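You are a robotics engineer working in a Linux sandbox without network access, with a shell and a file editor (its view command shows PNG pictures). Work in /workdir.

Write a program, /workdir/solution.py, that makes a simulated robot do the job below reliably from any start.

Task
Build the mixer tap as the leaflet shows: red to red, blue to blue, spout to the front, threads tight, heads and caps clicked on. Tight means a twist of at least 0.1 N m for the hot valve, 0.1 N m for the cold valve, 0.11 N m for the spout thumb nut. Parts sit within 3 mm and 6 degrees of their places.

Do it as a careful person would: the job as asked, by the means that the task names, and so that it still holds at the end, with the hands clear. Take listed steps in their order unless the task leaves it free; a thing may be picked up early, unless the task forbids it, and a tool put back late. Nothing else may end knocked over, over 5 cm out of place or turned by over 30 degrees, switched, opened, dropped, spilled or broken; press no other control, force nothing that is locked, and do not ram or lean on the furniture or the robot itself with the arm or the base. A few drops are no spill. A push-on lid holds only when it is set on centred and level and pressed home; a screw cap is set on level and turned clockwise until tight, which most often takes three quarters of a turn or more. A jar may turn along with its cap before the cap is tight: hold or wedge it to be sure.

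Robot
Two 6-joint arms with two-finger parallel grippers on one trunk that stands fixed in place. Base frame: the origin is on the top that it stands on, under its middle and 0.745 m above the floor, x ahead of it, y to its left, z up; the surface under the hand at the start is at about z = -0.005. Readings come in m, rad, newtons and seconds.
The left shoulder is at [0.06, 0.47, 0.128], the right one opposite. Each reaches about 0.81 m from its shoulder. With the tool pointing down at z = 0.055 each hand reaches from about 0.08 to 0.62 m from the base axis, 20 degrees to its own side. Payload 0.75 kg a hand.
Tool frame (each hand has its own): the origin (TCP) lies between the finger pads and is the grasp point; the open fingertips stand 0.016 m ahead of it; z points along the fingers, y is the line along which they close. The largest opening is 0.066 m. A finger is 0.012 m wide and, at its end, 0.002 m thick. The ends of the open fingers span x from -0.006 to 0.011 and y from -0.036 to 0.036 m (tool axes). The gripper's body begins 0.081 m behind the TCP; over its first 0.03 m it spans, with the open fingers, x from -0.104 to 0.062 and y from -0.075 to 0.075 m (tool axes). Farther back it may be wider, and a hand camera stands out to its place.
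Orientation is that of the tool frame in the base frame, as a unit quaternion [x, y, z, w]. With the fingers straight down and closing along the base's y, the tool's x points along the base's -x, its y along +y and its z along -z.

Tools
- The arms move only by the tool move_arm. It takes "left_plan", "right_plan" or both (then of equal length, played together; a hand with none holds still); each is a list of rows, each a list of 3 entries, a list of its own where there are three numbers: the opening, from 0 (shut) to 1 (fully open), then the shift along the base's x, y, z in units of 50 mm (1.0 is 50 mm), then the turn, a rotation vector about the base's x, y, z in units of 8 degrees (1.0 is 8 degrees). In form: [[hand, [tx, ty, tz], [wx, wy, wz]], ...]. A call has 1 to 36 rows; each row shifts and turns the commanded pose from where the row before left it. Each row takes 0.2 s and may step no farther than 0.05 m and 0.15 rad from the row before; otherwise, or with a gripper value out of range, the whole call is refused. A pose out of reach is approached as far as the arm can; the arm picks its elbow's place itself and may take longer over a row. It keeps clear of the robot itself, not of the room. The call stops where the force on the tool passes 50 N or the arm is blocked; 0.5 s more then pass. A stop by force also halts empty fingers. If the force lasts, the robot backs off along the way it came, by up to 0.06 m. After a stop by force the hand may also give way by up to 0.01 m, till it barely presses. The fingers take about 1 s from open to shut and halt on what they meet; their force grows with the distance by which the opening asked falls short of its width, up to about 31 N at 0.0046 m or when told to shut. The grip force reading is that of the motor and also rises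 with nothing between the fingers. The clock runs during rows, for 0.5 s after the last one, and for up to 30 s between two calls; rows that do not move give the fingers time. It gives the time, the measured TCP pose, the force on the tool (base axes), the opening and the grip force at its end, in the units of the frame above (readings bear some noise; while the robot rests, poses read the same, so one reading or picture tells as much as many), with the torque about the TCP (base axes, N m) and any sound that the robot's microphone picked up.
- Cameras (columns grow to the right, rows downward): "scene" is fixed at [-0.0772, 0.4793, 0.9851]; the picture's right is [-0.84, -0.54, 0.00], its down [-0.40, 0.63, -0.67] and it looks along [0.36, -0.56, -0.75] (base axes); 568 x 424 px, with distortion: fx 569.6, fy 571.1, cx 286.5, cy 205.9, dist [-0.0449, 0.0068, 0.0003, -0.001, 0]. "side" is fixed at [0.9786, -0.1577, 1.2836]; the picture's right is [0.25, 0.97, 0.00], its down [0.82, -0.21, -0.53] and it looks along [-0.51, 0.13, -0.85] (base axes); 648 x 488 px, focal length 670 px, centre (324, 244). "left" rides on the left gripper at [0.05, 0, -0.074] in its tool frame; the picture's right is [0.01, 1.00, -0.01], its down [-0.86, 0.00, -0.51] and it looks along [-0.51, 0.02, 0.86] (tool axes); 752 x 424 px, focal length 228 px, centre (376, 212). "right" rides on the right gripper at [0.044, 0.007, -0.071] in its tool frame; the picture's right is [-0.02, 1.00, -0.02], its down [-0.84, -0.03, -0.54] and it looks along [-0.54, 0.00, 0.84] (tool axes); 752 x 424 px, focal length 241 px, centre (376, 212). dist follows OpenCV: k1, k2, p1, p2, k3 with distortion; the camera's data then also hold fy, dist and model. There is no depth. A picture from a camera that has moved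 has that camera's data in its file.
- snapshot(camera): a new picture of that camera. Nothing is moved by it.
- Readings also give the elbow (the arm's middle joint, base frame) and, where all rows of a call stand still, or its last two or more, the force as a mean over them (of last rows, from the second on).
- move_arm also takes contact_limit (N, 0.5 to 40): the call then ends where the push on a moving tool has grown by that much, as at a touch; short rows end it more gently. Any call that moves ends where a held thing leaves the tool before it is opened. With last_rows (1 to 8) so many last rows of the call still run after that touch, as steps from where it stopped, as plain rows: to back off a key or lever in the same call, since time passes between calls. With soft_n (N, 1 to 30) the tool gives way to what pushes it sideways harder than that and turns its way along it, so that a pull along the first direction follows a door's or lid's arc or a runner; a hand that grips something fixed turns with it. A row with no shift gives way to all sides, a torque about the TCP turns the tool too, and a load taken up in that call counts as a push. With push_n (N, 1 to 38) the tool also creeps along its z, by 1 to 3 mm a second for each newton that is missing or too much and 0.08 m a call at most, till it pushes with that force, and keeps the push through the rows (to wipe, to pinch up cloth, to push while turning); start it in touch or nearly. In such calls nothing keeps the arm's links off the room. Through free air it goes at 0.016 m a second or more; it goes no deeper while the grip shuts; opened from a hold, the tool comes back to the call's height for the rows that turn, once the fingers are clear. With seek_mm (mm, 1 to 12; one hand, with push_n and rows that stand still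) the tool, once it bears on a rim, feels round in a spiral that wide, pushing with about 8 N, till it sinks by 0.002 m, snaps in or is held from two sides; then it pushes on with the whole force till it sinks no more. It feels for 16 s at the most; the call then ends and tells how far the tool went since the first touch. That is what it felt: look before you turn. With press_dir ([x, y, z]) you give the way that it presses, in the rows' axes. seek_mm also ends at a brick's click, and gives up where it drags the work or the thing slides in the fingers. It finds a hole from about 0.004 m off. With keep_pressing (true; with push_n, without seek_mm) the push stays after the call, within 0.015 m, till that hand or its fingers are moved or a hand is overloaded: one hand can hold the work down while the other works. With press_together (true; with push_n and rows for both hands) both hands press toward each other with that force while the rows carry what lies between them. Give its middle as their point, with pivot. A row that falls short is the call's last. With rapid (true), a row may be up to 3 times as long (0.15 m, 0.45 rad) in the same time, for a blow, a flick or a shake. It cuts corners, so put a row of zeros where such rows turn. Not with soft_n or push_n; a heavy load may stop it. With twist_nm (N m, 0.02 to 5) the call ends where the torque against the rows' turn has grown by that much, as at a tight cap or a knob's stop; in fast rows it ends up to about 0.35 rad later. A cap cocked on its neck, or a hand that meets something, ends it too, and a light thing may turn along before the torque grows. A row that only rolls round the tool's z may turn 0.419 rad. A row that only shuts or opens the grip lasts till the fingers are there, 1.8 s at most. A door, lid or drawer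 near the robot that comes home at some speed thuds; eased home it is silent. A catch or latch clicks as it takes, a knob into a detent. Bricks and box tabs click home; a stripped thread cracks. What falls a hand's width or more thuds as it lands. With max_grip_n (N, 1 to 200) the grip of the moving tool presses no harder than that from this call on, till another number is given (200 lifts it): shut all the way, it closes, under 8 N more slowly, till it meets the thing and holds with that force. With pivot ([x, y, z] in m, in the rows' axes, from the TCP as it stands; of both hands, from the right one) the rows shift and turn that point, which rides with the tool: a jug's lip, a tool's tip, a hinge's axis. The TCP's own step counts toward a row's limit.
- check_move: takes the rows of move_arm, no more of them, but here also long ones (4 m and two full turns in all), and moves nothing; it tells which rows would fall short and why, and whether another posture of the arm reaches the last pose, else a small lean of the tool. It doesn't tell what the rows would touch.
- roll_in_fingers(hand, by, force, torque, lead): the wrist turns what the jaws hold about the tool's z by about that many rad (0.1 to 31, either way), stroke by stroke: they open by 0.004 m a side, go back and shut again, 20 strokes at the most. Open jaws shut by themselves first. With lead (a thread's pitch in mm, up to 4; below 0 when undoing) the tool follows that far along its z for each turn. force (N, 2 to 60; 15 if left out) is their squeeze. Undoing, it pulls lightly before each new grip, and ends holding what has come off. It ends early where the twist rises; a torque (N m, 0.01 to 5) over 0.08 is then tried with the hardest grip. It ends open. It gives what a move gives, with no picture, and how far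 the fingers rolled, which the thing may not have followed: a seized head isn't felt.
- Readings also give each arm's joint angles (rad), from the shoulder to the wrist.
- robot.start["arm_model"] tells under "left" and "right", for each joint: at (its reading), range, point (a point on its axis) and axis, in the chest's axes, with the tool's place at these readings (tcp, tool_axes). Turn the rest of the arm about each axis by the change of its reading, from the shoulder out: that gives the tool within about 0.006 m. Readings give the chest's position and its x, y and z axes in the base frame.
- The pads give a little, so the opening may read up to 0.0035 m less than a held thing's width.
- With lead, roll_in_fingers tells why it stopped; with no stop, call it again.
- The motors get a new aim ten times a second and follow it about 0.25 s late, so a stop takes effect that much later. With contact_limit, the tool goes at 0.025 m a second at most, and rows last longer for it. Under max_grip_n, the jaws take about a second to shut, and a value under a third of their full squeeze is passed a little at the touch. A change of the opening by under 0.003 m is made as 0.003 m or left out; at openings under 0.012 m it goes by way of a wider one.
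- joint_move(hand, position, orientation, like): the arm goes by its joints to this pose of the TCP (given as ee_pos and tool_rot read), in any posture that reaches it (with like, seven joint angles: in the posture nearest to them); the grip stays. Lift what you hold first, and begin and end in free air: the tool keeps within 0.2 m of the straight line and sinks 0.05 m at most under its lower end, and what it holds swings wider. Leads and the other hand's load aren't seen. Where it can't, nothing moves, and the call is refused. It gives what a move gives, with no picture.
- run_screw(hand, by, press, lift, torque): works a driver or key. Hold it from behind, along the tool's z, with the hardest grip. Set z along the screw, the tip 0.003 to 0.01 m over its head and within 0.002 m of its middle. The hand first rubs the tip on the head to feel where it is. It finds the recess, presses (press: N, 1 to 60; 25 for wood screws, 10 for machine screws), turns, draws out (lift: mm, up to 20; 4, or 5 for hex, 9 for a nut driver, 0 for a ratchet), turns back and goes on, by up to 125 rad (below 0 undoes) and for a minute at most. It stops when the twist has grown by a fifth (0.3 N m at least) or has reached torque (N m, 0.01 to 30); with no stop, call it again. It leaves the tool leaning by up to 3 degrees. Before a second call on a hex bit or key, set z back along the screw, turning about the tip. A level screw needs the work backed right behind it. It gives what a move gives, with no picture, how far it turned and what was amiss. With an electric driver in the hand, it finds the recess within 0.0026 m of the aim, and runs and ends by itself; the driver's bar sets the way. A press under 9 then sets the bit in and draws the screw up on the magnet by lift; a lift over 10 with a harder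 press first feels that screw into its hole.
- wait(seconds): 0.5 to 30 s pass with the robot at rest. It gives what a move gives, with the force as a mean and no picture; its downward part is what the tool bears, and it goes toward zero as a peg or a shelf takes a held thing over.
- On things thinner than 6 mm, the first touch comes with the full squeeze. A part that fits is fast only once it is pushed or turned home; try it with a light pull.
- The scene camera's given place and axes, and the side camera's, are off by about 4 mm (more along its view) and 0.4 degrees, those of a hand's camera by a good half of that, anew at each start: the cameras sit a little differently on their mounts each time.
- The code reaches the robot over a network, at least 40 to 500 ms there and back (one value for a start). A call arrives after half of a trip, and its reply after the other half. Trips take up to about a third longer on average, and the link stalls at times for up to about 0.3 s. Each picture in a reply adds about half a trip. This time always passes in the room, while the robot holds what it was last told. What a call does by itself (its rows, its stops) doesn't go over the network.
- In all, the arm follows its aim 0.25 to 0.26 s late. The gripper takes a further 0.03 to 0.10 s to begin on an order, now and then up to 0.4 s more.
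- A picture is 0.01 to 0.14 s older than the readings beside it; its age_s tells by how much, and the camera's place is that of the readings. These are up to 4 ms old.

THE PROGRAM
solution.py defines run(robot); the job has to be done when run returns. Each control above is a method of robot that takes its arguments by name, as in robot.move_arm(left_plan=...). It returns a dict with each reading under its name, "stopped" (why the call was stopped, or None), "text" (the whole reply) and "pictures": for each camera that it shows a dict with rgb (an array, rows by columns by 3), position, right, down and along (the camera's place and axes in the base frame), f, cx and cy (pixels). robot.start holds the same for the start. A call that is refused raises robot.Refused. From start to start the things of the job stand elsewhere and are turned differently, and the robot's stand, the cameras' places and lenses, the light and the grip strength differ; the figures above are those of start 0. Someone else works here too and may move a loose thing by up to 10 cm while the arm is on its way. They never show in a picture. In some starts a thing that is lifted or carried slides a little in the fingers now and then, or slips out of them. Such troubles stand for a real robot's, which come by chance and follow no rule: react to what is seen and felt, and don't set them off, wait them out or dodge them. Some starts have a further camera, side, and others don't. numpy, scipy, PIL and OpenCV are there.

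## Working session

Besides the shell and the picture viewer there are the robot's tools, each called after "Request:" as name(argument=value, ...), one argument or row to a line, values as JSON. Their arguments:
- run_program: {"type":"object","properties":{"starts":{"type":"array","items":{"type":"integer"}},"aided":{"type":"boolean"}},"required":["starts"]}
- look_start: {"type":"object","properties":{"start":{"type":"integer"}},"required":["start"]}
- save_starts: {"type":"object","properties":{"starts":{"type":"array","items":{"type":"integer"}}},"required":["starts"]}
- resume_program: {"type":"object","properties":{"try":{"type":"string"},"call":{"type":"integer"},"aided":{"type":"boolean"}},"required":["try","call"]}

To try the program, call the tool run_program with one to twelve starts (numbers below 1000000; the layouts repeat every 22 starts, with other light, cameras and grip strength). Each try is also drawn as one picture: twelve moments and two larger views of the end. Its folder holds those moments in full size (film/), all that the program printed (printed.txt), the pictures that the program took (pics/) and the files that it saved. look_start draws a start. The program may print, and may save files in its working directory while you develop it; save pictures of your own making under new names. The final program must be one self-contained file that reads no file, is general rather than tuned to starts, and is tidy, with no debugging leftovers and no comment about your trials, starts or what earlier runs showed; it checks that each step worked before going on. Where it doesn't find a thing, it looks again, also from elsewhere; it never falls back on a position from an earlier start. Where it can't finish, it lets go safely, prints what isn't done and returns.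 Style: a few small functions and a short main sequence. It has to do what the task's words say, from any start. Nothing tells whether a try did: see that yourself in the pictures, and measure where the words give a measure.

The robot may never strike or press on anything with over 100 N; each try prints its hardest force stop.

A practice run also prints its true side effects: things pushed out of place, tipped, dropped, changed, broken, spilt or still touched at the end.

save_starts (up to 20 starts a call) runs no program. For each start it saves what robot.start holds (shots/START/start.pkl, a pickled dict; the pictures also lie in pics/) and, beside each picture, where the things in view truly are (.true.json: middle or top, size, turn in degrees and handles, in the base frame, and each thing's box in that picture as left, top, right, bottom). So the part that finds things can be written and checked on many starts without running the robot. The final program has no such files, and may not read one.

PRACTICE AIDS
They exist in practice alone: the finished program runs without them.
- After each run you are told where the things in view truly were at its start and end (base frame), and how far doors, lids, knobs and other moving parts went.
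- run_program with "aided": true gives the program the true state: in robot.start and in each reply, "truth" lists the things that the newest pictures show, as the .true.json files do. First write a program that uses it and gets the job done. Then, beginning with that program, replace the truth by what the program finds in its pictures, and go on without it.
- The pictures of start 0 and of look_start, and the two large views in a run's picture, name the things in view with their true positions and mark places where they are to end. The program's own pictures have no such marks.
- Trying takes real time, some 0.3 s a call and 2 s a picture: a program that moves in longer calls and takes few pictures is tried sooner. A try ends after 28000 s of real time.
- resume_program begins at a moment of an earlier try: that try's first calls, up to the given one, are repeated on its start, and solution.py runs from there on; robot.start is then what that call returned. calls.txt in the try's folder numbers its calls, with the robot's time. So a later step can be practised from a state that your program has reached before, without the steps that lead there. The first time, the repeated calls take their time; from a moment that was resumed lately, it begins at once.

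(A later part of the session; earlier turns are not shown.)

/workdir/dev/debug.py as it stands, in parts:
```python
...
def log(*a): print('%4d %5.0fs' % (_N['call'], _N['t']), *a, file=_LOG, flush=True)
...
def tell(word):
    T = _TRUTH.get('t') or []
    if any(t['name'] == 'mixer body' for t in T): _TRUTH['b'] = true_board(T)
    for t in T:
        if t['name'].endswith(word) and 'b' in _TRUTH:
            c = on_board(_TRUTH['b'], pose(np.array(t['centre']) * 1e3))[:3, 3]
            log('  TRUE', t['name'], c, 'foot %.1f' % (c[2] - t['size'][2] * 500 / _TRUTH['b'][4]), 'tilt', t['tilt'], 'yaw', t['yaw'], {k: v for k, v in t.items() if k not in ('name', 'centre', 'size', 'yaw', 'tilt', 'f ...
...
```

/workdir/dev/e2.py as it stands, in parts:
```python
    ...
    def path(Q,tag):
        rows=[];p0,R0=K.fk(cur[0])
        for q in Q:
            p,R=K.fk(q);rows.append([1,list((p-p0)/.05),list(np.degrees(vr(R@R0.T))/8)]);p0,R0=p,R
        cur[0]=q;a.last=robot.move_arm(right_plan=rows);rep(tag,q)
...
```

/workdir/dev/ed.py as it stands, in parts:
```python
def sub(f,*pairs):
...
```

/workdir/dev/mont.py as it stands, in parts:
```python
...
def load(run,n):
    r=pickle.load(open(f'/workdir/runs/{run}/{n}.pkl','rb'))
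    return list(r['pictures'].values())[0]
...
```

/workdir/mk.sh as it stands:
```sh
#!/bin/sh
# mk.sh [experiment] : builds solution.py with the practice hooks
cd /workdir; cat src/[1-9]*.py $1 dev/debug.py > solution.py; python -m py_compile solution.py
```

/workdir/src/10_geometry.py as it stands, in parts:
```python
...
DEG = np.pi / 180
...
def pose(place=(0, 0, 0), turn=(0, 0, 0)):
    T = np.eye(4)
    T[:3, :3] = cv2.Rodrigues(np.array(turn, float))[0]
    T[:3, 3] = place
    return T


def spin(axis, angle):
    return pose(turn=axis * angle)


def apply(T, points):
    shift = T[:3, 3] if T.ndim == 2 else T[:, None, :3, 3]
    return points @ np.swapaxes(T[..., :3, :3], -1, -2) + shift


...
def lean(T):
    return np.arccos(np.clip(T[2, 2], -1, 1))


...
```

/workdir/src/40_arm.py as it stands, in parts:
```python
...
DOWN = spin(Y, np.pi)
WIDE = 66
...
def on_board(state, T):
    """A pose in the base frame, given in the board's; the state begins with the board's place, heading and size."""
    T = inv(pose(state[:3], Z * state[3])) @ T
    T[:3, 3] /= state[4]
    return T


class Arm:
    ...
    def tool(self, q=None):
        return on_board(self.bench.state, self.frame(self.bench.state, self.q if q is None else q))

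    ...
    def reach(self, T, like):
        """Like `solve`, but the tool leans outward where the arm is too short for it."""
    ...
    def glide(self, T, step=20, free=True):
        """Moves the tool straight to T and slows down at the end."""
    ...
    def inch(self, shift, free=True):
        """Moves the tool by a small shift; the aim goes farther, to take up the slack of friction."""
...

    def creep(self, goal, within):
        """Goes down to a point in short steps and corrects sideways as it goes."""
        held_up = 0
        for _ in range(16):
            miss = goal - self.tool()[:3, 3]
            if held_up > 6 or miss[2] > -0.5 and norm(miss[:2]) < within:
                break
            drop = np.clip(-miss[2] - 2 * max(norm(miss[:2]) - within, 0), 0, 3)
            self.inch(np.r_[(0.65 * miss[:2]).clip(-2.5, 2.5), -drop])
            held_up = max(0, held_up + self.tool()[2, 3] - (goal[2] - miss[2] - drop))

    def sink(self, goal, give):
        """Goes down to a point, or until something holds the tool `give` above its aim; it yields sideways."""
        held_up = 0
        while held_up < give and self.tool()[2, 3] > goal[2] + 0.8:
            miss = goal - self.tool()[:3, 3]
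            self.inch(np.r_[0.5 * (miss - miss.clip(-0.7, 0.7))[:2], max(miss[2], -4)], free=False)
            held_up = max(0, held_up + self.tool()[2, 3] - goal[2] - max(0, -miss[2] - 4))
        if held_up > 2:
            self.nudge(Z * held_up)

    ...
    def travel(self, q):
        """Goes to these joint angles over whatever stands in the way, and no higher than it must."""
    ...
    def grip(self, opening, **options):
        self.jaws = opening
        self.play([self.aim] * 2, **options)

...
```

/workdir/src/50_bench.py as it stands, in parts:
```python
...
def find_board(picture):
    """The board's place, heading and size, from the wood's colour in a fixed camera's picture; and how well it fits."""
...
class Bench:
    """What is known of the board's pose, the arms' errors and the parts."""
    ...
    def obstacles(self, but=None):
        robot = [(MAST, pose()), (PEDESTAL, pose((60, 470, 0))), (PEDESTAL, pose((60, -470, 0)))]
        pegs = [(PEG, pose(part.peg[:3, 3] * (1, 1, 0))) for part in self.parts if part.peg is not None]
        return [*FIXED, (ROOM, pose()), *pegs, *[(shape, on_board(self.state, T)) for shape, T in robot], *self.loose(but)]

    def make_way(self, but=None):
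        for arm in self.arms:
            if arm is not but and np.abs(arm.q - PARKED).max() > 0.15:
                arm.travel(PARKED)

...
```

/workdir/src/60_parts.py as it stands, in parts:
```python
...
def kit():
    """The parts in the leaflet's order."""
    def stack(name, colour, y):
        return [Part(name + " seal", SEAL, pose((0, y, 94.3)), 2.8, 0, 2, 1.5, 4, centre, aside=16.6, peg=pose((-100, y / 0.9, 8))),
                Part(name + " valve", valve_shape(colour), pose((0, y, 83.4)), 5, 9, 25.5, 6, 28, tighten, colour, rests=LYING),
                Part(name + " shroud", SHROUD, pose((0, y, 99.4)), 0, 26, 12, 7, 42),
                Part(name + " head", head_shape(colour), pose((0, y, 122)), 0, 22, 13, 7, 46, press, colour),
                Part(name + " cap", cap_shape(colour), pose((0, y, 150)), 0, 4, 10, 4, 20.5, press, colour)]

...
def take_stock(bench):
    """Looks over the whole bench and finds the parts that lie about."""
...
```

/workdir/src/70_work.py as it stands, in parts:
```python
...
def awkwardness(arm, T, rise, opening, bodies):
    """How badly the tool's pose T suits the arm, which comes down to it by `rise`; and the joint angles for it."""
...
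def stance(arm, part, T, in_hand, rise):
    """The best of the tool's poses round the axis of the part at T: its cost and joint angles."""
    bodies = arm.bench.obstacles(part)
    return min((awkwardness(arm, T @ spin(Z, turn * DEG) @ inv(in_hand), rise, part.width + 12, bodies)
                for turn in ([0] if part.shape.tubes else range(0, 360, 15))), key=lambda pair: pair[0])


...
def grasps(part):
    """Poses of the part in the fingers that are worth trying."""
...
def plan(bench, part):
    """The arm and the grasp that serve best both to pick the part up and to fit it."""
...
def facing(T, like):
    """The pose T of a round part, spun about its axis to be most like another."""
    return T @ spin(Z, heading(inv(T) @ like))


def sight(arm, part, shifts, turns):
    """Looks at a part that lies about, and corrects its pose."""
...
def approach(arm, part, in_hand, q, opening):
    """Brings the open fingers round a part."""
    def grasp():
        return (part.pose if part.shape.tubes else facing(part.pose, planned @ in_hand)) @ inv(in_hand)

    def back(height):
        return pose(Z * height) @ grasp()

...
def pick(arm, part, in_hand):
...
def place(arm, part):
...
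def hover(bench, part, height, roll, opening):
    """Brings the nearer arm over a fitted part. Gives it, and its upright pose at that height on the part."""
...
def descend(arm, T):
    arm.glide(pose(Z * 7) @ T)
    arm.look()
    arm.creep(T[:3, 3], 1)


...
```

```bash
cd /workdir && cat src/70_work.py dev/debug.py dev/x3.py dev/x4.py dev/g.sh dev/ed.py
```

```text
# ---------------------------------------------------------------- handling the parts

def awkwardness(arm, T, rise, opening, bodies):
    """How badly the tool's pose T suits the arm, which comes down to it by `rise`; and the joint angles for it."""
    costs = []
    for roll in (-1.5, 1.5):
        q = arm.solve(T, PARKED + np.eye(6)[3] * roll)
        both = np.array([q, arm.solve(pose(Z * rise) @ T, q)])
        beyond = np.maximum(LOWEST + (0, 0, 0.1, 0, 0, 0) - both, both - HIGHEST).clip(0).sum()
        straight = 30 * (0.5 - np.abs(both[:, 4])).clip(0).max() + 10 * max(1 - q[2], 0) ** 2
        costs.append((150 * beyond + straight + 0.15 * (q[3] ** 2 + q[5] ** 2), q))
    cost, q = min(costs, key=lambda pair: pair[0])
    if cost < 40:
        points = gripper(opening) / arm.bench.state[4]
        cost += 0.3 * np.exp(-distance(apply(T, points), bodies) / (1.5 - 0.03 * points[:, 2])).clip(0, 100).sum()
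    return cost + 30 * T[2, 1] ** 2 + (lean(T @ arm.mount @ DOWN) / (55 * DEG)) ** 2, q


def stance(arm, part, T, in_hand, rise):
    """The best of the tool's poses round the axis of the part at T: its cost and joint angles."""
    bodies = arm.bench.obstacles(part)
    return min((awkwardness(arm, T @ spin(Z, turn * DEG) @ inv(in_hand), rise, part.width + 12, bodies)
                for turn in ([0] if part.shape.tubes else range(0, 360, 15))), key=lambda pair: pair[0])


def levelled(T):
    """The same pose of a round part, with its y axis level."""
    return T @ spin(Z, np.arctan2(T[2, 1], T[2, 0])) if lean(T) > 10 * DEG else pose(T[:3, 3], Z * heading(T))


def grasps(part):
    """Poses of the part in the fingers that are worth trying."""
    if part.aside:
        return [pose((2.5, side * part.aside, -part.depth)) @ DOWN @ pose(-Z * part.hold) for side in (-1, 1)]
    poses = [pose((2.5, 0, -part.depth), Y * tilt * DEG) @ DOWN @ pose(-Z * part.hold, Z * turn * DEG)
             for tilt in range(-100, 101, 10) if abs(abs(tilt) - lean(part.pose) / DEG) < 55
             for turn in range(0, 360 if part.shape.tubes else 1, 15)]
    return [T for T in poses if distance(gripper(part.width + 16), [(Shape(tubes=part.shape.tubes), T)]).min() > 8]


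def plan(bench, part):
    """The arm and the grasp that serve best both to pick the part up and to fit it."""
    options = []
    for arm, in_hand in product(bench.arms, grasps(part)):
        (first, q), (second, _) = (stance(arm, part, levelled(part.pose), in_hand, 30),
                                   stance(arm, part, pose(Z * part.proud) @ part.seat, in_hand, part.rise + 10))
        options.append((first + second + 6 * abs(lean(DOWN @ in_hand) - lean(part.pose)) / part.depth ** 0.5, arm, in_hand, q))
    return min(options, key=lambda option: option[0])


def facing(T, like):
    """The pose T of a round part, spun about its axis to be most like another."""
    return T @ spin(Z, heading(inv(T) @ like))


def sight(arm, part, shifts, turns):
    """Looks at a part that lies about, and corrects its pose."""
    view, T = arm.look(), part.pose
    found, _, quality = view.track([(part.shape, T)], arm.bench.obstacles(part), T, doubt(T, shifts, turns))
    if quality < 0.36:
        raise Trouble("it is not where it was")
    part.pose = found


def approach(arm, part, in_hand, q, opening):
    """Brings the open fingers round a part."""
    def grasp():
        return (part.pose if part.shape.tubes else facing(part.pose, planned @ in_hand)) @ inv(in_hand)

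    def back(height):
        return pose(Z * height) @ grasp()

    planned, loose = arm.tool(q), 1 + 2 * (lean(part.pose) > 10 * DEG)
    arm.bench.make_way(arm)
    arm.jaws = WIDE
    arm.travel(arm.reach(pose(Z * 20) @ planned @ pose(-Z * 35), q))
    sight(arm, part, (4, 4, 1), [loose] * 3)
    arm.jaws = opening
    arm.glide(back(22))
    sight(arm, part, (1.5, 1.5, 0.7), [loose / 2] * 3)
    arm.glide(back(8))
    arm.creep(grasp()[:3, 3], 1)


def tip_up(bench, part):
    """Tips a seal up till it leans on its peg, which frees its wall; gripped across, it would squash once off the peg."""
    in_hand = pose((2.5, 0, -3)) @ DOWN
    arm = max(bench.arms, key=lambda arm: arm.solve(part.pose @ DOWN, PARKED)[2])
    approach(arm, part, in_hand, np.r_[arm.solve(part.pose @ DOWN, PARKED)[:5], 0], 52)
    arm.grip(0, max_grip_n=200)
    start = arm.tool()
    hinge = start @ in_hand @ pose(-X * 14.4)
    for angle, slide, lift in ((8, -0.5, 1), (16, -0.5, 1.5), (24, 0, 2), (32, 3, 1), (32, 8, -2)):
        arm.glide(hinge @ pose((-slide, 0, lift), -Y * angle * DEG) @ inv(hinge) @ start, free=False)
        SHOW(arm)
    arm.grip(52)
    part.pose = pose(-Z * 3) @ arm.tool() @ in_hand
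    arm.glide(pose(Z * 30) @ arm.tool(), free=False)
    sight(arm, part, (4, 4, 2), (5, 5, 5))


def pick(arm, part, in_hand):
    arm.grip(0, max_grip_n=200)
    start = arm.tool()
    part.in_hand, arm.load = inv(start) @ (part.pose if part.shape.tubes else facing(part.pose, start @ in_hand)), part
    part.in_hand[1, 3] += apply(in_hand - part.in_hand, Z * part.hold)[1]
    for _ in range(4 * (part.peg is not None and not part.aside)):
        arm.inch(np.r_[0.6 * (start - arm.tool())[:2, 3], 3])
    arm.glide(pose(Z * 45) @ start, 6)
    part.pose = None


def inspect(arm, part, shift, turn):
    """Looks how the part sits in the fingers."""
    view, tool = arm.look(), arm.tool()
    held = pose((0, -part.in_hand[1, 3] * bool(part.aside), part.hold))
    found, _, quality = view.track([(part.shape, tool @ part.in_hand)], [], tool @ part.in_hand @ held,
                                   doubt(part.in_hand, (shift, 0.4, shift), (turn, turn, turn)))
    if quality < 0.3:
        raise Trouble("it left the fingers")
    part.in_hand = inv(tool) @ found @ inv(held)


def place(arm, part):
    def over(height):
        return pose(Z * height) @ (goal if part.shape.tubes else facing(goal, planned @ part.in_hand)) @ inv(part.in_hand)

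    def down_to(height):
        return goal[:3, 3] + Z * height - arm.tool()[:3, :3] @ part.in_hand[:3, 3]

    inspect(arm, part, 1, 3)
    goal = pose(Z * part.proud) @ part.seat
    q = stance(arm, part, goal, part.in_hand, part.rise + 10)[1]
    planned = arm.tool(q)
    arm.travel(arm.reach(over(part.rise + 35), q))
    for offset in (0, *RING[::15] * 1.5):
        inspect(arm, part, 1, 2)
        arm.glide(over(part.rise + 14))
        arm.creep(down_to(part.rise + 6), 1.5)
        inspect(arm, part, 0.5, 1)
        arm.creep(down_to(part.rise + 0.5) + offset, 0.5)
        arm.sink(down_to(0) + offset, 6)
        if arm.tool()[2, 3] < down_to(max(2.5, part.rise - 5))[2]:
            return
        arm.glide(over(part.rise + 20), free=False)
    raise Trouble("it does not go in")


def let_go(arm, part):
    part.pose, arm.load = arm.tool() @ part.in_hand, None
    withdraw(arm, part)


def withdraw(arm, part):
    arm.grip(min(WIDE, part.width + 16))
    arm.glide(pose(Z * 20) @ arm.tool() @ pose(-Z * 20), free=False)


def hover(bench, part, height, roll, opening):
    """Brings the nearer arm over a fitted part. Gives it, and its upright pose at that height on the part."""
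    T = part.seat @ pose(Z * height) @ DOWN
    arm = max(bench.arms, key=lambda arm: arm.solve(T, PARKED)[2])
    q = np.r_[arm.solve(T, PARKED)[:5], roll]
    bench.make_way(arm)
    arm.jaws = opening
    arm.travel(arm.reach(pose(Z * (part.proud + 30)) @ arm.tool(q), q))
    T = arm.tool(q)
    arm.look()
    return arm, T


def descend(arm, T):
    arm.glide(pose(Z * 7) @ T)
    arm.look()
    arm.creep(T[:3, 3], 1)


def centre(bench, part):
    pass


def tighten(bench, part):
    """Screws a part in stroke by stroke; the light grip slips before the thread can be harmed."""
    arm, T = hover(bench, part, part.hold - 5, -2.2, part.width + 18)
    roll = np.eye(6)[5]
    for stroke in range(12):
        descend(arm, pose(Z * max(part.proud - 1.1 * stroke, 0)) @ T)
        start = arm.q
        arm.grip(0, max_grip_n=15)
        if abs(arm.opening / bench.state[4] - part.width) > 4:
            raise Trouble("it is not on its thread")
        for _ in range(14):
            arm.play([arm.aim + roll * angle for angle in (0.1, 0.2, 0.3)])
            if arm.torque[2] > 0.36:
                return withdraw(arm, part)
        arm.grip(part.width + 18)
        arm.follow(np.linspace(arm.q, arm.reach(pose(Z * 9) @ arm.tool(start), start), 17)[1:])
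    raise Trouble("it does not get tight")


def press(bench, part):
    top = skin(part.shape)[:, 2].max()
    arm, T = hover(bench, part, top + 6, 0, 22 if top > 20 else 6)
    descend(arm, T)
    for _ in range(12):
        arm.nudge(-Z * 3)
        if "click" in arm.reply["text"] or arm.force[2] > 40:
            break
    arm.glide(pose(Z * 10) @ T, free=False)
    withdraw(arm, part)




# ================= practice only
import pickle, time, traceback
np.set_printoptions(precision=1, suppress=True, linewidth=220)
_LOG = open('log.txt', 'w'); _T0 = time.time(); _N = dict(pic=0, call=0, t=0); _TRUTH = {}; _MOVES = []
def log(*a): print('%4d %5.0fs' % (_N['call'], _N['t']), *a, file=_LOG, flush=True)
def P6(T): t = twist(T); return '[%.1f %.1f %.1f | %.1f %.1f %.1f]' % (*t[:3], *t[3:] / DEG)
def PA(T): return 'none' if T is None else '[%.1f %.1f %.1f lean %.1f to %.0f]' % (*T[:3, 3], lean(T) / DEG, np.arctan2(T[1, 2], T[0, 2]) / DEG)
_B=[]; _CK=open('ck.pkl','wb')
def resumed(robot, run, call):
    f=open('/workdir/runs/%s/ck.pkl'%run,'rb')
    while True:
        c=pickle.load(f)
        if c[0]==call: break
    b=Bench(robot,kit()); b.state,b.spread=c[1:3]; _N['call']=call
    for a,d in zip(b.arms,c[3]):
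        vars(a).update(d); a.load=None if a.load is None else b.parts[a.load]
    for p,d in zip(b.parts,c[4]): p.pose,p.in_hand=d[:2]
    return b
class Spy:
    def __init__(s, r): s._r = r; s.start = r.start; s.Refused = r.Refused
    def __getattr__(s, n):
        def f(**k):
            if _B:
                b=_B[0]; pickle.dump((_N['call'], b.state, b.spread, [{k:(b.parts.index(v) if k=='load' and v else v) for k,v in vars(a).items() if k not in('bench','reply')} for a in b.arms], [(p.pose,p.in_hand,p.seat) for p in b.parts]), _CK); _CK.flush()
            _N['call'] += 1
            try: r = getattr(s._r, n)(**k)
            except s.Refused as e: log('REFUSED', n, e); raise
            odd = [l for l in r['text'].split('\n') if not l.startswith(('time_s', 'left_', 'right_', 'chest', 'left joints allow', 'right joints allow'))]
            _N['t'] = r.get('time_s', _N['t'])
            if (odd or r['stopped']) and n != 'snapshot': log('   !', n, r['stopped'], odd)
            if n == 'snapshot': _TRUTH['t'] = r.get('truth'); _TRUTH['pic'] = r['pictures'][k['camera']]
            return r
        return f
def wrapm(cls, name):
    def deco(f):
        g = globals() if cls is None else None
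        old = g[name] if g else getattr(cls, name)
        new = lambda *a, **k: f(old, *a, **k)
        if g: g[name] = new
        else: setattr(cls, name, new)
    return deco
@wrapm(View, 'track')
def _(old, v, b, o, T, S):
    r = old(v, b, o, T, S); v.info = (inv(T) @ r[0], r[2]); return r
@wrapm(Arm, 'look')
def _(old, a):
    v = old(a); _N['pic'] += 1; v.n = _N['pic']; v.truth = _TRUTH['t']
    pic = dict(_TRUTH['pic']); pic['rgb'] = cv2.imencode('.jpg', pic['rgb'][:, :, ::-1], [cv2.IMWRITE_JPEG_QUALITY, 98, cv2.IMWRITE_JPEG_SAMPLING_FACTOR, cv2.IMWRITE_JPEG_SAMPLING_FACTOR_444])[1]
    pickle.dump(dict(pic=pic, T=v.T, clear=np.packbits(v.clear), located=v.located, truth=v.truth, state=a.bench.state.copy(), tool=a.tool(), arm=a.name, q=a.q,
                     opening=a.opening, poses=[p.pose for p in a.bench.parts]), open('v%03d.pkl' % v.n, 'wb'))
    log('  look', v.n, a.name, 'q %.2f' % v.info[1], P6(v.info[0]), 'tool', a.tool()[:3, 3])
    return v
_run = run
def run(robot):
    pickle.dump({k: v for k, v in robot.start.items() if k != 'pictures'}, open('start.pkl', 'wb'))
    try: _run(Spy(robot))
    except Exception: log('CRASH', traceback.format_exc())
    finally: pickle.dump(_MOVES, open('moves.pkl', 'wb')); log('END real %.0f s, cpu %.0f s' % (time.time() - _T0, time.process_time()))
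def true_board(truth):
    b=[t for t in truth if t['name']=='mixer body'][0];s=b['size'][0]/.2338
    return np.array([b['centre'][0]*1e3,b['centre'][1]*1e3,b['centre'][2]*1e3-75.2*s,(b['yaw']+90)*DEG,s])
def tell(word):
    T = _TRUTH.get('t') or []
    if any(t['name'] == 'mixer body' for t in T): _TRUTH['b'] = true_board(T)
    for t in T:
        if t['name'].endswith(word) and 'b' in _TRUTH:
            c = on_board(_TRUTH['b'], pose(np.array(t['centre']) * 1e3))[:3, 3]
            log('  TRUE', t['name'], c, 'foot %.1f' % (c[2] - t['size'][2] * 500 / _TRUTH['b'][4]), 'tilt', t['tilt'], 'yaw', t['yaw'], {k: v for k, v in t.items() if k not in ('name', 'centre', 'size', 'yaw', 'tilt', 'foot_top_z', 'box')})
@wrapm(View, 'track')
def _(old, v, *a):
    r = old(v, *a); _TRUTH['q'] = r[2]; return r
@wrapm(None, 'plan')
def _(old, b, p):
    t = time.time(); r = old(b, p); log('PLAN', p.name, PA(p.pose), 'cost %.1f' % r[0], r[1].name, 'hand', PA(DOWN @ r[2]), 'q', r[3], '%.1fs' % (time.time() - t)); return r
@wrapm(None, 'sight')
def _(old, a, p, *r):
    T = p.pose
    try: return old(a, p, *r)
    finally: log('  sight', PA(T), '->', PA(p.pose), 'q %.2f' % _TRUTH['q'])
@wrapm(None, 'inspect')
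def _(old, a, p, *r):
    T = p.in_hand
    try: return old(a, p, *r)
    finally:
        log('  inspect', PA(DOWN @ T), '->', PA(DOWN @ p.in_hand), 'q %.2f' % _TRUTH['q'], 'open %.1f' % a.opening, 'at', PA(a.tool() @ p.in_hand))
        f = 'v%03d.pkl' % _N['pic']; d = pickle.load(open(f, 'rb')); d['poses'][a.bench.parts.index(p)] = a.tool() @ p.in_hand; pickle.dump(d, open(f, 'wb'))
_TRAIL = []
@wrapm(Arm, 'nudge')
def _(old, a, *r, **k):
    q0, a0, l0 = a.q, a.aim, a.sag.copy(); x = old(a, *r, **k); _TRAIL.append(a.tool()[:3, 3]); _MOVES.append((a.side, _N['call'], q0, a0, a.aim, a.q, l0)); return x
@wrapm(Arm, 'creep')
def _(old, a, g, *r, **k):
    _TRAIL[:] = [a.tool()[:3, 3]]; x = old(a, g, *r, **k); log('  creep', ' | '.join('%.1f %.1f %.1f' % tuple(p - g) for p in _TRAIL)); return x
@wrapm(Arm, 'grip')
def _(old, a, *r, **k):
    old(a, *r, **k); log('  grip', '%.1f' % r[0], k, '-> %.1f' % a.opening, a.reply[a.name + '_gripper_force'], 'tool', a.tool()[:3, 3], 'scale %.3f' % a.bench.state[4])
@wrapm(Arm, 'sink')
def _(old, a, h, *r, **k):
    g = h; _TRAIL[:] = [a.tool()[:3, 3]]; x = old(a, h, *r, **k); log('  sink', ' | '.join('%.1f %.1f %.1f' % tuple(p - g) for p in _TRAIL)); return x
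@wrapm(Bench, '__init__')
def _(old, b, *r):
    old(b, *r); _B[:] = [b]
_ROLL = []; _K = open('k.txt', 'w')
@wrapm(Arm, 'play')
def _(old, a, aims, **k):
    d = aims[-1] - a.aim; old(a, aims, **k)
    print(a.side, *np.r_[a.q, a.aim, a.force, a.torque].round(5), file=_K, flush=True)
    if not d[:5].any() and d[5]: _ROLL.append('%.2f' % a.torque[2])
    elif _ROLL: log('ROLL', ' '.join(_ROLL)); _ROLL.clear()
def tel(part):
    T=_TRUTH.get('t') or []; tell('xx')
    _TRUTH['t']=[t for t in T if norm(on_board(_TRUTH['b'], pose(np.array(t['centre']) * 1e3))[:2,3]-part.seat[:2,3])<80]
    tell(part.name.split()[-1])
def do(bench,part):
    _, arm, in_hand, q = plan(bench, part)
    approach(arm, part, in_hand, q); pick(arm, part, in_hand)
    place(arm, part)
    let_go(arm, part); sight(arm,part,(2,2,3),(3,3,3)); tel(part)
    if part.fasten and part.shape is not SEAL:
        part.fasten(bench,part); part.pose=part.seat
        arm=min(bench.arms,key=lambda a:a.tool()[2,3]); sight(arm,part,(2,2,3),(3,3,3)); tel(part)
def run(robot):
    bench = Bench(robot, kit())
    bench.state[:5] = find_board(robot.start['pictures']['scene'])[1]
    take_stock(bench)
    for part in bench.parts:
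        try: do(bench,part)
        except Trouble as e:
            log('TROUBLE', e); tell(part.name.split()[-1])
            if part.shape is not SEAL: return
            for arm in bench.arms: arm.grip(WIDE); arm.load = None
def true_seal(arm):
    arm.look();tell('xx')
    C=[(on_board(_TRUTH['b'], pose(np.array(t['centre'])*1e3))[:3,3],t['tilt']) for t in _TRUTH['t'] if t['name']=='valve seal']
    return min(C,key=lambda c:norm(c[0]-arm.tool()[:3,3]),default=(np.zeros(3),99))
def run(robot):
    bench = Bench(robot, kit())
    bench.state[:5] = find_board(robot.start['pictures']['scene'])[1]
    take_stock(bench)
    for part in bench.parts[:2]:
      try:
        tip_up(bench,part);arm=min(bench.arms,key=lambda a:a.tool()[2,3]);SHOW(arm)
        _, arm, in_hand, q = plan(bench, part)
        approach(arm, part, in_hand, q, 13);SHOW(arm);pick(arm,part,in_hand);SHOW(arm)
        place(arm,part);SHOW(arm)
        part.pose, arm.load = part.seat, None
        arm.grip(13);SHOW(arm);arm.glide(pose(Z*25)@arm.tool());SHOW(arm)
      except Trouble as e: log('TROUBLE',e);arm.load=None
def SHOW(arm):
    c,t=true_seal(arm);log('SHOW',_N['pic'],arm.tool()[:3,3],'%.1f'%(arm.opening/arm.bench.state[4]),c,t)
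#!/bin/bash
# g.sh RUNPREFIX PATTERN [width]
for R in /workdir/runs/$1*; do echo "== $(basename $R)"; grep -E "$2|CRASH|Error" $R/log.txt | sed -E 's/^ *([0-9]+) +[0-9]+s/\1/; s/  */ /g; s/\{\}//' | cut -c1-${3:-170}; done
def sub(f,*pairs):
    f='/workdir/'+f; s=open(f).read()
    for a,b in zip(pairs[::2],pairs[1::2]):
        if isinstance(a,tuple):
            i=s.index(a[0]); j=s.index(a[1],i+1) if a[1] else len(s); s=s[:i]+b+s[j:]
        else:
            assert s.count(a)==1,(s.count(a),a); s=s.replace(a,b)
    open(f,'w').write(s)
```

View /workdir/start0/pics/000_side.png

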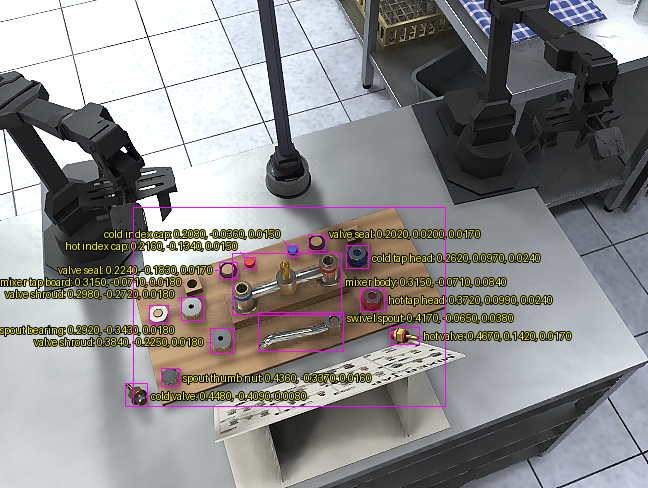

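```bash
cd /workdir && cat dev/s.py dev/bm.py; ls runs | tail -8; dev/g.sh 033_start4 "SHOW|PLAN|TROUBLE|grip|inspect" 150 | head -60; cat runs/033_start4/calls.txt | tail -3
```

```text
from d2 import *
# s.py run zoom box views... : model overlay
run=sys.argv[1];z=int(sys.argv[2]);box={'f':(0,0,752,424),'c':(256,60,496,300),'w':(196,20,556,340),'n':(296,110,456,270)}[sys.argv[3][0]]
L=[];K=kit()
for a in sys.argv[4:]:
    if ':' in a: run,a=a.split(':')
    v=loadv(run,int(a));B=[(p.shape,T) for p,T in zip(K,v.d['poses']) if T is not None]
    sets=[(v.edges(FIXED,B,pose(),5),pose())]+([(v.edges(B,FIXED,pose(),5),pose())] if B else [])
    L.append(draw(v,[] if sys.argv[3][1:] else sets,z,box,a))
grid(L,max(1,1510//L[0].shape[1]))
import sys,pickle,glob,numpy as np
for run in sys.argv[1:]:
    last=None
    for f in sorted(glob.glob(f'/workdir/runs/{run}/v*.pkl')):
        d=pickle.load(open(f,'rb'));b=[t for t in d['truth'] or [] if t['name']=='mixer body']
        if b:
            c=np.array(b[0]['centre'])*1e3
            if last is None or abs(c-last).max()>1.1: print(run,f[-7:-4],c,b[0]['yaw']);last=c
030_start4
030_start5
031_start0
031_start4
031_start5
032_start4
033_start4
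033_start5
== 033_start4
46 grip 0.0 {'max_grip_n': 200} -> 35.5 33.1 tool [-99. 98.5 4.4] scale 0.972
48 SHOW 11 [-98.4 97.5 6.7] 36.5 [-98.9 100.5 12.6] 8
50 SHOW 12 [-98. 98.2 9.9] 36.5 [-98.8 101.5 15.7] 15
52 SHOW 13 [-98.5 98.9 13.2] 36.5 [-99.7 103.6 17.8] 24
54 SHOW 14 [-99.9 103.3 14.2] 36.3 [-101.4 108.9 16.7] 31
56 SHOW 15 [-102.2 108.7 12. ] 36.2 [-104.1 114.2 13.7] 31
57 grip 52.0  -> 51.5 0.0 tool [-101.2 108.5 12.4] scale 0.972
60 SHOW 17 [-100.5 109. 42.7] 53.0 [-104.1 114.2 11.6] 31
60 PLAN hot seal [-104.0 112.3 9.7 lean 32.0 to 105] cost 15.7 left hand [-2.5 16.6 -0.5 lean 0.0 to 180] q [-1.3 0.2 2.2 0.1 0.2 0.1] 0.3s
71 SHOW 20 [-121.2 109.4 9.3] 13.6 [-104.1 114.2 11.6] 31
72 grip 0.0 {'max_grip_n': 200} -> 4.8 32.9 tool [-120.4 109.1 9.5] scale 0.972
74 SHOW 21 [-120.2 110.4 53.6] 4.8 [-105.1 114.3 55.7] 32
75 inspect [-3.5 16.6 -0.6 lean 0.3 to -56] -> [-2.6 16.3 -0.7 lean 1.6 to -118] q 0.53 open 4.7 at [-103.9 112.8 54.2 lean 34.4 to 108]
79 inspect [-2.6 16.3 -0.7 lean 1.6 to -118] -> [-2.7 16.3 -0.8 lean 1.4 to -60] q 0.50 open 4.7 at [-2.2 88.5 131.8 lean 1.4 to -62]
83 inspect [-2.7 16.3 -0.8 lean 1.4 to -60] -> [-3.3 16.0 -1.0 lean 1.3 to -71] q 0.32 open 4.7 at [-0.4 91.3 101.6 lean 0.0 to 56]
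97 SHOW 25 [-12.1 78.7 98.6] 4.8 [ 0.1 89.4 98.8] 3
98 grip 13.0  -> 12.7 0.1 tool [-12.7 79.9 98.3] scale 0.973
99 SHOW 26 [-12.6 79.7 98.7] 13.1 [ 0.1 89.4 98.8] 3
101 SHOW 27 [-12.7 80.4 122.3] 13.1 [ 0.1 89.4 98.8] 3
113 grip 0.0 {'max_grip_n': 200} -> 35.6 33.6 tool [-98.8 -97.4 4.3] scale 0.973
115 SHOW 30 [-96.3 -96.8 7.6] 36.6 [-99.4 -98.9 13.7] 8
117 SHOW 31 [-98.4 -96.4 12.2] 36.6 [-101.5 -99.8 16.7] 16
119 SHOW 32 [-99.2 -97.5 15.4] 35.8 [-102.6 -100.8 18.8] 24
121 SHOW 33 [-100.7 -101.1 16.8] 33.1 [-104. -104.8 17.8] 32
123 SHOW 34 [-104.3 -106.1 11.6] 36.6 [-107.4 -109.7 12.6] 32
124 grip 52.0  -> 51.6 0.0 tool [-104.5 -106.5 11.1] scale 0.972
127 SHOW 36 [-105.3 -107.3 43.4] 53.1 [-107.4 -109.7 11.6] 32
127 PLAN cold seal [-107.0 -110.1 9.7 lean 33.3 to -127] cost 19.1 right hand [-2.5 16.6 -0.5 lean 0.0 to 180] q [ 1.2 -0.1 2.6 2.2 -0.1 0.8] 0.2s
147 SHOW 39 [-123.5 -106.8 3.8] 13.6 [-107.2 -107.6 11.6] 33
148 grip 0.0 {'max_grip_n': 200} -> 0.0 24.5 tool [-122.2 -101.9 6.2] scale 0.973
150 SHOW 40 [-120. -99.7 52.9] 0.0 [-108. -103.5 12.6] 33
151 inspect [0.2 16.6 1.8 lean 0.3 to -31] -> [0.2 16.6 1.8 lean 0.3 to -31] q 0.10 open 0.0 at [-105.6 -107.4 56.6 lean 33.3 to -127]
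151 TROUBLE it left the fingers
149 202.8 s move_arm
150 203.1 s snapshot
151 203.6 s snapshot
```

```bash
cd /workdir && cat > /tmp/e.py <<'EOF'
import sys; sys.path.insert(0,'/workdir/dev')
from ed import sub
sub('src/40_arm.py',
('    def creep(','    def sink('),'''    def creep(self, goal, within, up=Z):
        """Goes down to a point in short steps and corrects sideways as it goes."""
        held_up = 0
        for _ in range(16):
            height = (self.tool()[:3, 3] - goal) @ up
            miss = goal + up * height - self.tool()[:3, 3]
            if held_up > 6 or height < 0.5 and norm(miss) < within:
                break
            drop = np.clip(height - 2 * max(norm(miss) - within, 0), 0, 3)
            self.inch((0.65 * miss).clip(-2.5, 2.5) - up * drop)
            held_up = max(0, held_up + (self.tool()[:3, 3] - goal) @ up - height + drop)

''')
sub('src/70_work.py',
'''                for turn in ([0] if part.shape.tubes else range(0, 360, 15))), key=lambda pair: pair[0])''',
'''                for turn in ([0] if one_way else range(0, 360, 15))), key=lambda pair: pair[0])''',
'''    bodies = arm.bench.obstacles(part)
    return min''','''    bodies, one_way = arm.bench.obstacles(part), part.shape.tubes or part.aside and lean(T) > 10 * DEG
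    return min''',
'''        return [pose((2.5, side * part.aside, -part.depth)) @ DOWN @ pose(-Z * part.hold) for side in (-1, 1)]''',
'''        return [pose((2.5, 0, -part.depth), Z * turn * DEG) @ DOWN @ pose((-part.aside, 0, -part.hold)) for turn in (-90, 90)]''',
('    def back(height):','def pick('),'''    planned, loose = arm.tool(q), 1 + 2 * (lean(part.pose) > 10 * DEG)
    up = Z - planned[:3, 1] * planned[2, 1]
    up /= norm(up)
    arm.bench.make_way(arm)
    arm.jaws = WIDE
    arm.travel(arm.reach(pose(Z * 20) @ planned @ pose(-Z * 35), q))
    sight(arm, part, (4, 4, 1), [loose] * 3)
    arm.jaws = opening
    arm.glide(pose(up * 22) @ grasp())
    sight(arm, part, (1.5, 1.5, 0.7), [loose / 2] * 3)
    arm.glide(pose(up * 8) @ grasp())
    arm.creep(grasp()[:3, 3], 1, up)


def tip_up(bench, part):
    """Tips a seal up till it leans on its peg, which frees its wall; gripped across, it would squash once off the peg."""
    def option(arm, T):
        (first, q), (second, _) = (awkwardness(arm, T @ step @ inv(in_hand), 30, 52, bench.obstacles(part)) for step in (pose(), way[-1]))
        return first + second + min(stance(arm, part, T @ way[-1], wall, 30)[0] for wall in grasps(part)), arm, q

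    in_hand = pose((2.5, 0, -3)) @ DOWN
    way = [pose((-slide, 0, lift), -Y * angle * DEG) for angle, slide, lift in
           ((8, -0.3, 2.5), (16, 0.5, 5), (22, 2.3, 6), (25, 6.2, 5.5), (32, 9.5, 2.8))]
    _, arm, q = min((option(arm, part.pose @ spin(Z, turn * DEG)) for arm in bench.arms for turn in range(0, 360, 15)),
                    key=lambda option: option[0])
    approach(arm, part, in_hand, q, 52)
    arm.grip(0, max_grip_n=200)
    start = arm.tool() @ in_hand
    start[2, 3] = part.peg[2, 3]
    for step in way:
        arm.glide(start @ step @ inv(in_hand), free=False)
    arm.grip(52)
    part.pose = pose(-Z) @ arm.tool() @ in_hand
    arm.glide(pose(Z * 30) @ arm.tool(), free=False)
    sight(arm, part, (4, 4, 2), (5, 5, 5))


''',
('def let_go(','def hover('),'''def let_go(arm):
    arm.load.pose, arm.load = arm.tool() @ arm.load.in_hand, None
    withdraw(arm)


def withdraw(arm):
    arm.grip(min(WIDE, arm.opening + 16))
    arm.glide(pose(Z * 20) @ arm.tool() @ pose(-Z * 20), free=False)


''',
'''def centre(bench, part):
    pass
''','''def centre(bench, part):
    """Lets a seal drop over its collar, by closing the fingers on the equally wide port below it from two sides."""
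    for roll in (-0.8, 0.8):
        arm, T = hover(bench, part, -3, roll, 54)
        descend(arm, T)
        arm.grip(0, max_grip_n=8)
        withdraw(arm)
''',
'return withdraw(arm, part)','return withdraw(arm)',
'''free=False)
    withdraw(arm, part)''','''free=False)
    withdraw(arm)''',
'''    held = pose((0, -part.in_hand[1, 3] * bool(part.aside), part.hold))''','''    held = pose((part.aside, 0, part.hold))''',
'''apply(in_hand - part.in_hand, Z * part.hold)[1]''','''apply(in_hand - part.in_hand, np.array([part.aside, 0, part.hold]))[1]''',
'''    start = arm.tool() @ in_hand
    start[2, 3] = part.peg[2, 3]
    for step in way:
        arm.glide(start @ step @ inv(in_hand), free=False)
    arm.grip(52)
    part.pose = pose(-Z) @ arm.tool() @ in_hand
''','''    start = facing(part.peg, arm.tool() @ in_hand)
    in_hand = inv(arm.tool()) @ start
    for step in way:
        arm.glide(start @ step @ inv(in_hand), free=False)
    arm.grip(52)
    part.pose = pose(-Z) @ arm.tool() @ in_hand
''')
sub('src/60_parts.py','2.8, 0, 2, 1.5, 4, centre','3.8, 0, 2, 2.5, 4.7, centre')
EOF
python /tmp/e.py
cat > dev/x3.py <<'EOF'
def tel(part):
    T=_TRUTH.get('t') or []; tell('xx')
    _TRUTH['t']=[t for t in T if norm(on_board(_TRUTH['b'], pose(np.array(t['centre']) * 1e3))[:2,3]-(part.seat if part.pose is None else part.pose)[:2,3])<80]
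    tell(part.name.split()[-1])
def show(bench,part):
    arm=min(bench.arms,key=lambda a:a.tool()[2,3])
    try: sight(arm,part,(2,2,3),(3,3,3))
    finally: tel(part)
def do(bench,part):
    if part.aside: tip_up(bench,part); tel(part)
    _, arm, in_hand, q = plan(bench, part)
    approach(arm, part, in_hand, q, 13 if part.aside else min(WIDE,part.width+14)); pick(arm, part, in_hand)
    place(arm, part)
    let_go(arm); show(bench,part)
    if part.fasten:
        part.fasten(bench,part); part.pose=part.seat
        show(bench,part)
def run(robot):
    bench = Bench(robot, kit())
    bench.state[:5] = find_board(robot.start['pictures']['scene'])[1]
    take_stock(bench)
    for part in bench.parts:
        try: do(bench,part)
        except Trouble as e:
            log('TROUBLE', e); tell(part.name.split()[-1])
            for arm in bench.arms: arm.grip(WIDE); arm.load = None
EOF
./mk.sh dev/x3.py
```

```text
(no output)
```

Request:
run_program(
  starts=[4,5],
  aided=true,
)

```text
start 4: the program ran to its end; ended at 1270 s after 912 calls; force stops 0; side effects: none; picture: runs/034_start4/film.png
truly, at the start (base frame, m): valve seal middle [0.216, 0.036, 0.013], turned -85.0 degrees; valve shroud middle [0.289, 0.111, 0.014], turned 132.0 degrees; valve seal middle [0.229, -0.158, 0.013], turned 80.0 degrees; valve shroud middle [0.316, -0.254, 0.014], turned 98.0 degrees; spout bearing middle [0.289, -0.312, 0.013], turned 84.0 degrees; swivel spout middle [0.417, -0.053, 0.033], turned 4.0 degrees; hot valve middle [0.18, 0.172, 0.015], turned 146.0 degrees; hot tap head middle [0.375, 0.126, 0.019], turned -84.0 degrees; hot index cap middle [0.222, -0.081, 0.011], turned 12.0 degrees; cold valve middle [0.403, -0.375, 0.004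], turned -77.0 degrees; cold tap head middle [0.419, -0.202, 0.019], turned 12.0 degrees; cold index cap middle [0.214, -0.029, 0.011], turned -88.0 degrees; spout thumb nut middle [0.291, -0.388, 0.0], turned -151.0 degrees; mixer body middle [0.32, -0.055, 0.076], turned -86.0 degrees
truly, at the end (base frame, m): valve seal middle [0.209, 0.036, 0.015], turned -90.0 degrees; valve shroud middle [0.31, 0.029, 0.11], turned 58.0 degrees; valve seal middle [0.222, -0.164, 0.014], turned 86.0 degrees; valve shroud middle [0.235, -0.2, 0.024], turned 118.0 degrees; spout bearing middle [0.317, -0.059, 0.092], turned 116.0 degrees; swivel spout middle [0.249, -0.065, 0.125], turned -84.0 degrees; hot valve middle [0.311, 0.029, 0.113], turned 179.0 degrees; hot tap head middle [0.311, 0.029, 0.137], turned -100.0 degrees; hot index cap middle [0.31, 0.029, 0.156], turned 35.0 degrees; cold valve middle [0.394, -0.377, 0.004], turned -77.0 degrees; cold tap head middle [0.378, -0.102, 0.019], turned -173.0 degrees; cold index cap middle [0.321, -0.145, 0.102], turned -107.0 degrees; spout thumb nut middle [0.317, -0.058, 0.15], turned -106.0 degrees; mixer body middle [0.317, -0.058, 0.076], turned -86.0 degrees; mixer tap board middle [0.317, -0.058, 0.014], turned -86.0 degrees; mixer tap leaflet middle [0.588, 0.012, 0.124], turned -87.0 degrees

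start 5: the program ran to its end; ended at 1399 s after 1142 calls; force stops 0; side effects: none; picture: runs/034_start5/film.png
truly, at the start (base frame, m): valve seal middle [0.244, 0.048, 0.021], turned -101.0 degrees; valve shroud middle [0.365, 0.117, 0.022], turned -178.0 degrees; valve seal middle [0.248, -0.145, 0.021], turned -97.0 degrees; valve shroud middle [0.303, -0.197, 0.022], turned -98.0 degrees; spout bearing middle [0.299, -0.303, 0.021], turned -107.0 degrees; swivel spout middle [0.439, -0.05, 0.041], turned 1.0 degrees; hot valve middle [0.292, 0.113, 0.023], turned 12.0 degrees; hot tap head middle [0.418, 0.15, 0.027], turned 61.0 degrees; hot index cap middle [0.266, -0.013, 0.018], turned -164.0 degrees; cold valve middle [0.464, -0.392, 0.012], turned -127.0 degrees; cold tap head middle [0.425, -0.206, 0.027], turned -119.0 degrees; cold index cap middle [0.246, -0.08, 0.018], turned -11.0 degrees; spout thumb nut middle [0.377, -0.291, 0.02], turned 49.0 degrees; mixer body middle [0.342, -0.047, 0.084], turned -89.0 degrees
truly, at the end (base frame, m): valve seal middle [0.398, 0.27, 0.001], turned -165.0 degrees; valve shroud middle [0.334, 0.041, 0.118], turned 153.0 degrees; valve seal middle [0.338, -0.133, 0.104], turned -47.0 degrees; valve shroud middle [0.344, -0.236, 0.022], turned -98.0 degrees; spout bearing middle [0.337, -0.046, 0.1], turned -76.0 degrees; swivel spout middle [0.268, -0.048, 0.132], turned -88.0 degrees; hot valve middle [0.334, 0.041, 0.121], turned 140.0 degrees; hot tap head middle [0.334, 0.041, 0.144], turned 50.0 degrees; hot index cap middle [0.334, 0.041, 0.163], turned -164.0 degrees; cold valve middle [0.338, -0.133, 0.121], turned 23.0 degrees; cold tap head middle [0.338, -0.133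, 0.144], turned -118.0 degrees; cold index cap middle [0.338, -0.133, 0.163], turned -11.0 degrees; spout thumb nut middle [0.003, -0.077, 0.014], turned 108.0 degrees; mixer body middle [0.336, -0.046, 0.084], turned -89.0 degrees; mixer tap board middle [0.336, -0.046, 0.022], turned -89.0 degrees; mixer tap leaflet middle [0.599, -0.007, 0.132], turned -89.0 degrees
```

```bash
cd /workdir && dev/g.sh 034_start4 "PLAN|TROUBLE|TRUE|!|ROLL|REFUSED" 130 | grep -v "left the tool"
```

```text
== 034_start4
51 TRUE valve seal [-108.6 108.3 11.6] foot 9.6 tilt 32 yaw -90.0 
51 PLAN hot seal [-107.5 107.0 9.6 lean 33.4 to 135] cost 23.6 left hand [-2.5 -16.6 0.5 lean 0.0 to -135] q [-1.4 0.3 2. 0.7 0.5 
73 TROUBLE it left the fingers
73 TRUE valve seal [-103.8 103.9 12.6] foot 10.6 tilt 33 yaw -90.0 
73 TRUE valve seal [-100.5 -98.9 10.6] foot 8.5 tilt 0 yaw 80.0 
97 TRUE valve seal [-109.9 -102.3 12.6] foot 10.6 tilt 33 yaw 85.0 
97 PLAN cold seal [-108.9 -102.4 10.3 lean 34.1 to -163] cost 20.2 right hand [-2.5 16.6 0.5 lean 0.0 to 135] q [ 1.3 0.1 2.4 -0.9
123 TROUBLE it left the fingers
123 TRUE valve seal [-103.8 102.9 12.6] foot 10.6 tilt 33 yaw -90.0 
123 TRUE valve seal [-104.8 -101.6 11.6] foot 9.6 tilt 32 yaw 88.0 
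125 PLAN hot valve [-101.8 256.0 20.5 lean 104.0 to -153] cost 4.1 left hand [22.6 0.0 1.6 lean 80.0 to 180] q [-1.4 0.2 2.1 0.4 1
167 TRUE hot valve [ 0.1 89.4 118.3] foot 88.5 tilt 0 yaw -131.0 
195 ROLL 0.14 0.13 0.18 0.14 0.15 0.13 0.16 0.14 0.15 0.12 0.13 0.16 0.10 0.14
217 ROLL 0.13 0.09 0.13 0.13 0.10 0.10 0.12 0.12 0.14 0.13 0.12 0.12 0.14 0.15
238 ROLL 0.14 0.17 0.12 0.12 0.14 0.15 0.11 0.17 0.10 0.14 0.11 0.12 0.16 0.17
259 ROLL 0.17 0.13 0.12 0.12 0.05 0.14 0.12 0.15 0.16 0.10 0.14 0.16 0.13 0.11
280 ROLL 0.06 0.10 0.11 0.12 0.11 0.10 0.12 0.15 0.07 0.21 0.36 0.47
282 TRUE hot valve [ 0.1 89.4 113.1] foot 83.4 tilt 0 yaw 179.0 
282 TROUBLE it is not where it was
282 TRUE hot valve [ 0.1 89.4 113.1] foot 83.4 tilt 0 yaw 179.0 
284 PLAN cold valve [35.4 -338.8 9.1 lean 105.9 to 8] cost 5.1 right hand [-26.5 0.0 -2.7 lean 70.0 to 0] q [0.2 0.6 1.5 0.1 1.6 0
300 TROUBLE it left the fingers
300 TRUE hot valve [ 0.1 89.4 113.1] foot 83.4 tilt 0 yaw 179.0 
300 TRUE cold valve [ 53.5 -337.8 1.4] foot -28.4 tilt 105 yaw -77.0 
302 PLAN hot shroud [-20.0 171.4 -0.2 lean 0.1 to 154] cost 1.5 left hand [-0.4 0.0 -4.8 lean 10.0 to 180] q [-0.9 0.4 1.8 -0.3 1.
350 TRUE valve shroud [ 0.1 89.4 110.1] foot 99.3 tilt 0 yaw 57.0 
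350 PLAN cold shroud [-17.8 -204.8 -0.3 lean 0.6 to 169] cost 0.9 right hand [-2.5 0.0 -5.0 lean 0.0 to 180] q [ 0.7 0.2 2.1 0.1 0
389 TROUBLE it is not where it was
391 PLAN hot head [70.7 181.5 -0.4 lean 0.4 to -144] cost 0.8 left hand [-2.5 0.0 -6.0 lean 0.0 to 180] q [-0.8 0.5 1.5 -0.1 1.1 -
454 TRUE hot tap head [ 0.2 90.4 153.1] foot 137.2 tilt 1 yaw -100.0 
475 ! move_arm None ['heard: snap']
479 TRUE hot tap head [ -0.9 89.5 137.8] foot 121.9 tilt 2 yaw -101.0 
479 PLAN cold head [91.9 -159.0 -0.1 lean 0.3 to 90] cost 0.9 right hand [-0.2 0.0 -5.8 lean 10.0 to 180] q [ 0.6 0.6 1.4 0. 1.3 -
517 TRUE cold tap head [ 59.2 -50.4 16.7] foot 0.9 tilt 180 yaw -173.0 
517 TROUBLE it is not where it was
517 TRUE cold tap head [ 59.2 -50.4 16.7] foot 0.9 tilt 180 yaw -173.0 
519 PLAN hot cap [-102.1 -20.0 0.6 lean 0.4 to 162] cost 1.7 left hand [-2.5 0.0 -6.0 lean 0.0 to 180] q [-1.3 0.9 0.8 -0.1 1.5 -0
650 TROUBLE it does not go in
650 TRUE hot index cap [ -2. 89.6 166.5] foot 158.8 tilt 2 yaw 41.0 
650 TRUE cold index cap [-106.6 33.2 8.5] foot 0.9 tilt 0 yaw -88.0 
652 PLAN cold cap [-106.6 33.6 0.6 lean 0.2 to -128] cost 1.5 right hand [-2.5 0.0 -6.0 lean 0.0 to 180] q [ 1.2 0.5 1.5 0.1 1.1 -
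682 TRUE cold index cap [ -2.1 -89.3 101.9] foot 94.2 tilt 75 yaw -107.0 
682 TROUBLE it is not where it was
682 TRUE cold index cap [ -2.1 -89.3 101.9] foot 94.2 tilt 75 yaw -107.0 
684 PLAN bearing [-50.0 -262.0 8.0 lean 0.0 to 0] cost 0.8 right hand [-2.5 0.0 1.5 lean 0.0 to 180] q [ 0.6 -0. 2.3 0.1 0.8 -0. ]
722 TRUE spout bearing [-1. 0.1 91.6] foot 89.0 tilt 0 yaw 115.0 
722 PLAN spout [100.0 64.0 0.6 lean 2.0 to 90] cost 2.2 right hand [6.4 0.0 -15.4 lean 20.0 to 180] q [0.8 0.8 0.9 0.4 1.2 2. ] 0.
743 REFUSED joint_move it found no way there; nothing moved
772 TRUE swivel spout [-70.1 -2.3 125.4] foot 92.6 tilt 2 yaw -84.0 
772 PLAN thumb nut [-52.9 -341.2 -11.2 lean 1.2 to 140] cost 1.1 right hand [-2.5 0.0 -3.0 lean 0.0 to 180] q [ 0.3 -0.1 2.5 0.1 0
910 TROUBLE it does not go in
910 TRUE spout thumb nut [ 2. -1.2 167.5] foot 158.3 tilt 0 yaw -104.0 
```

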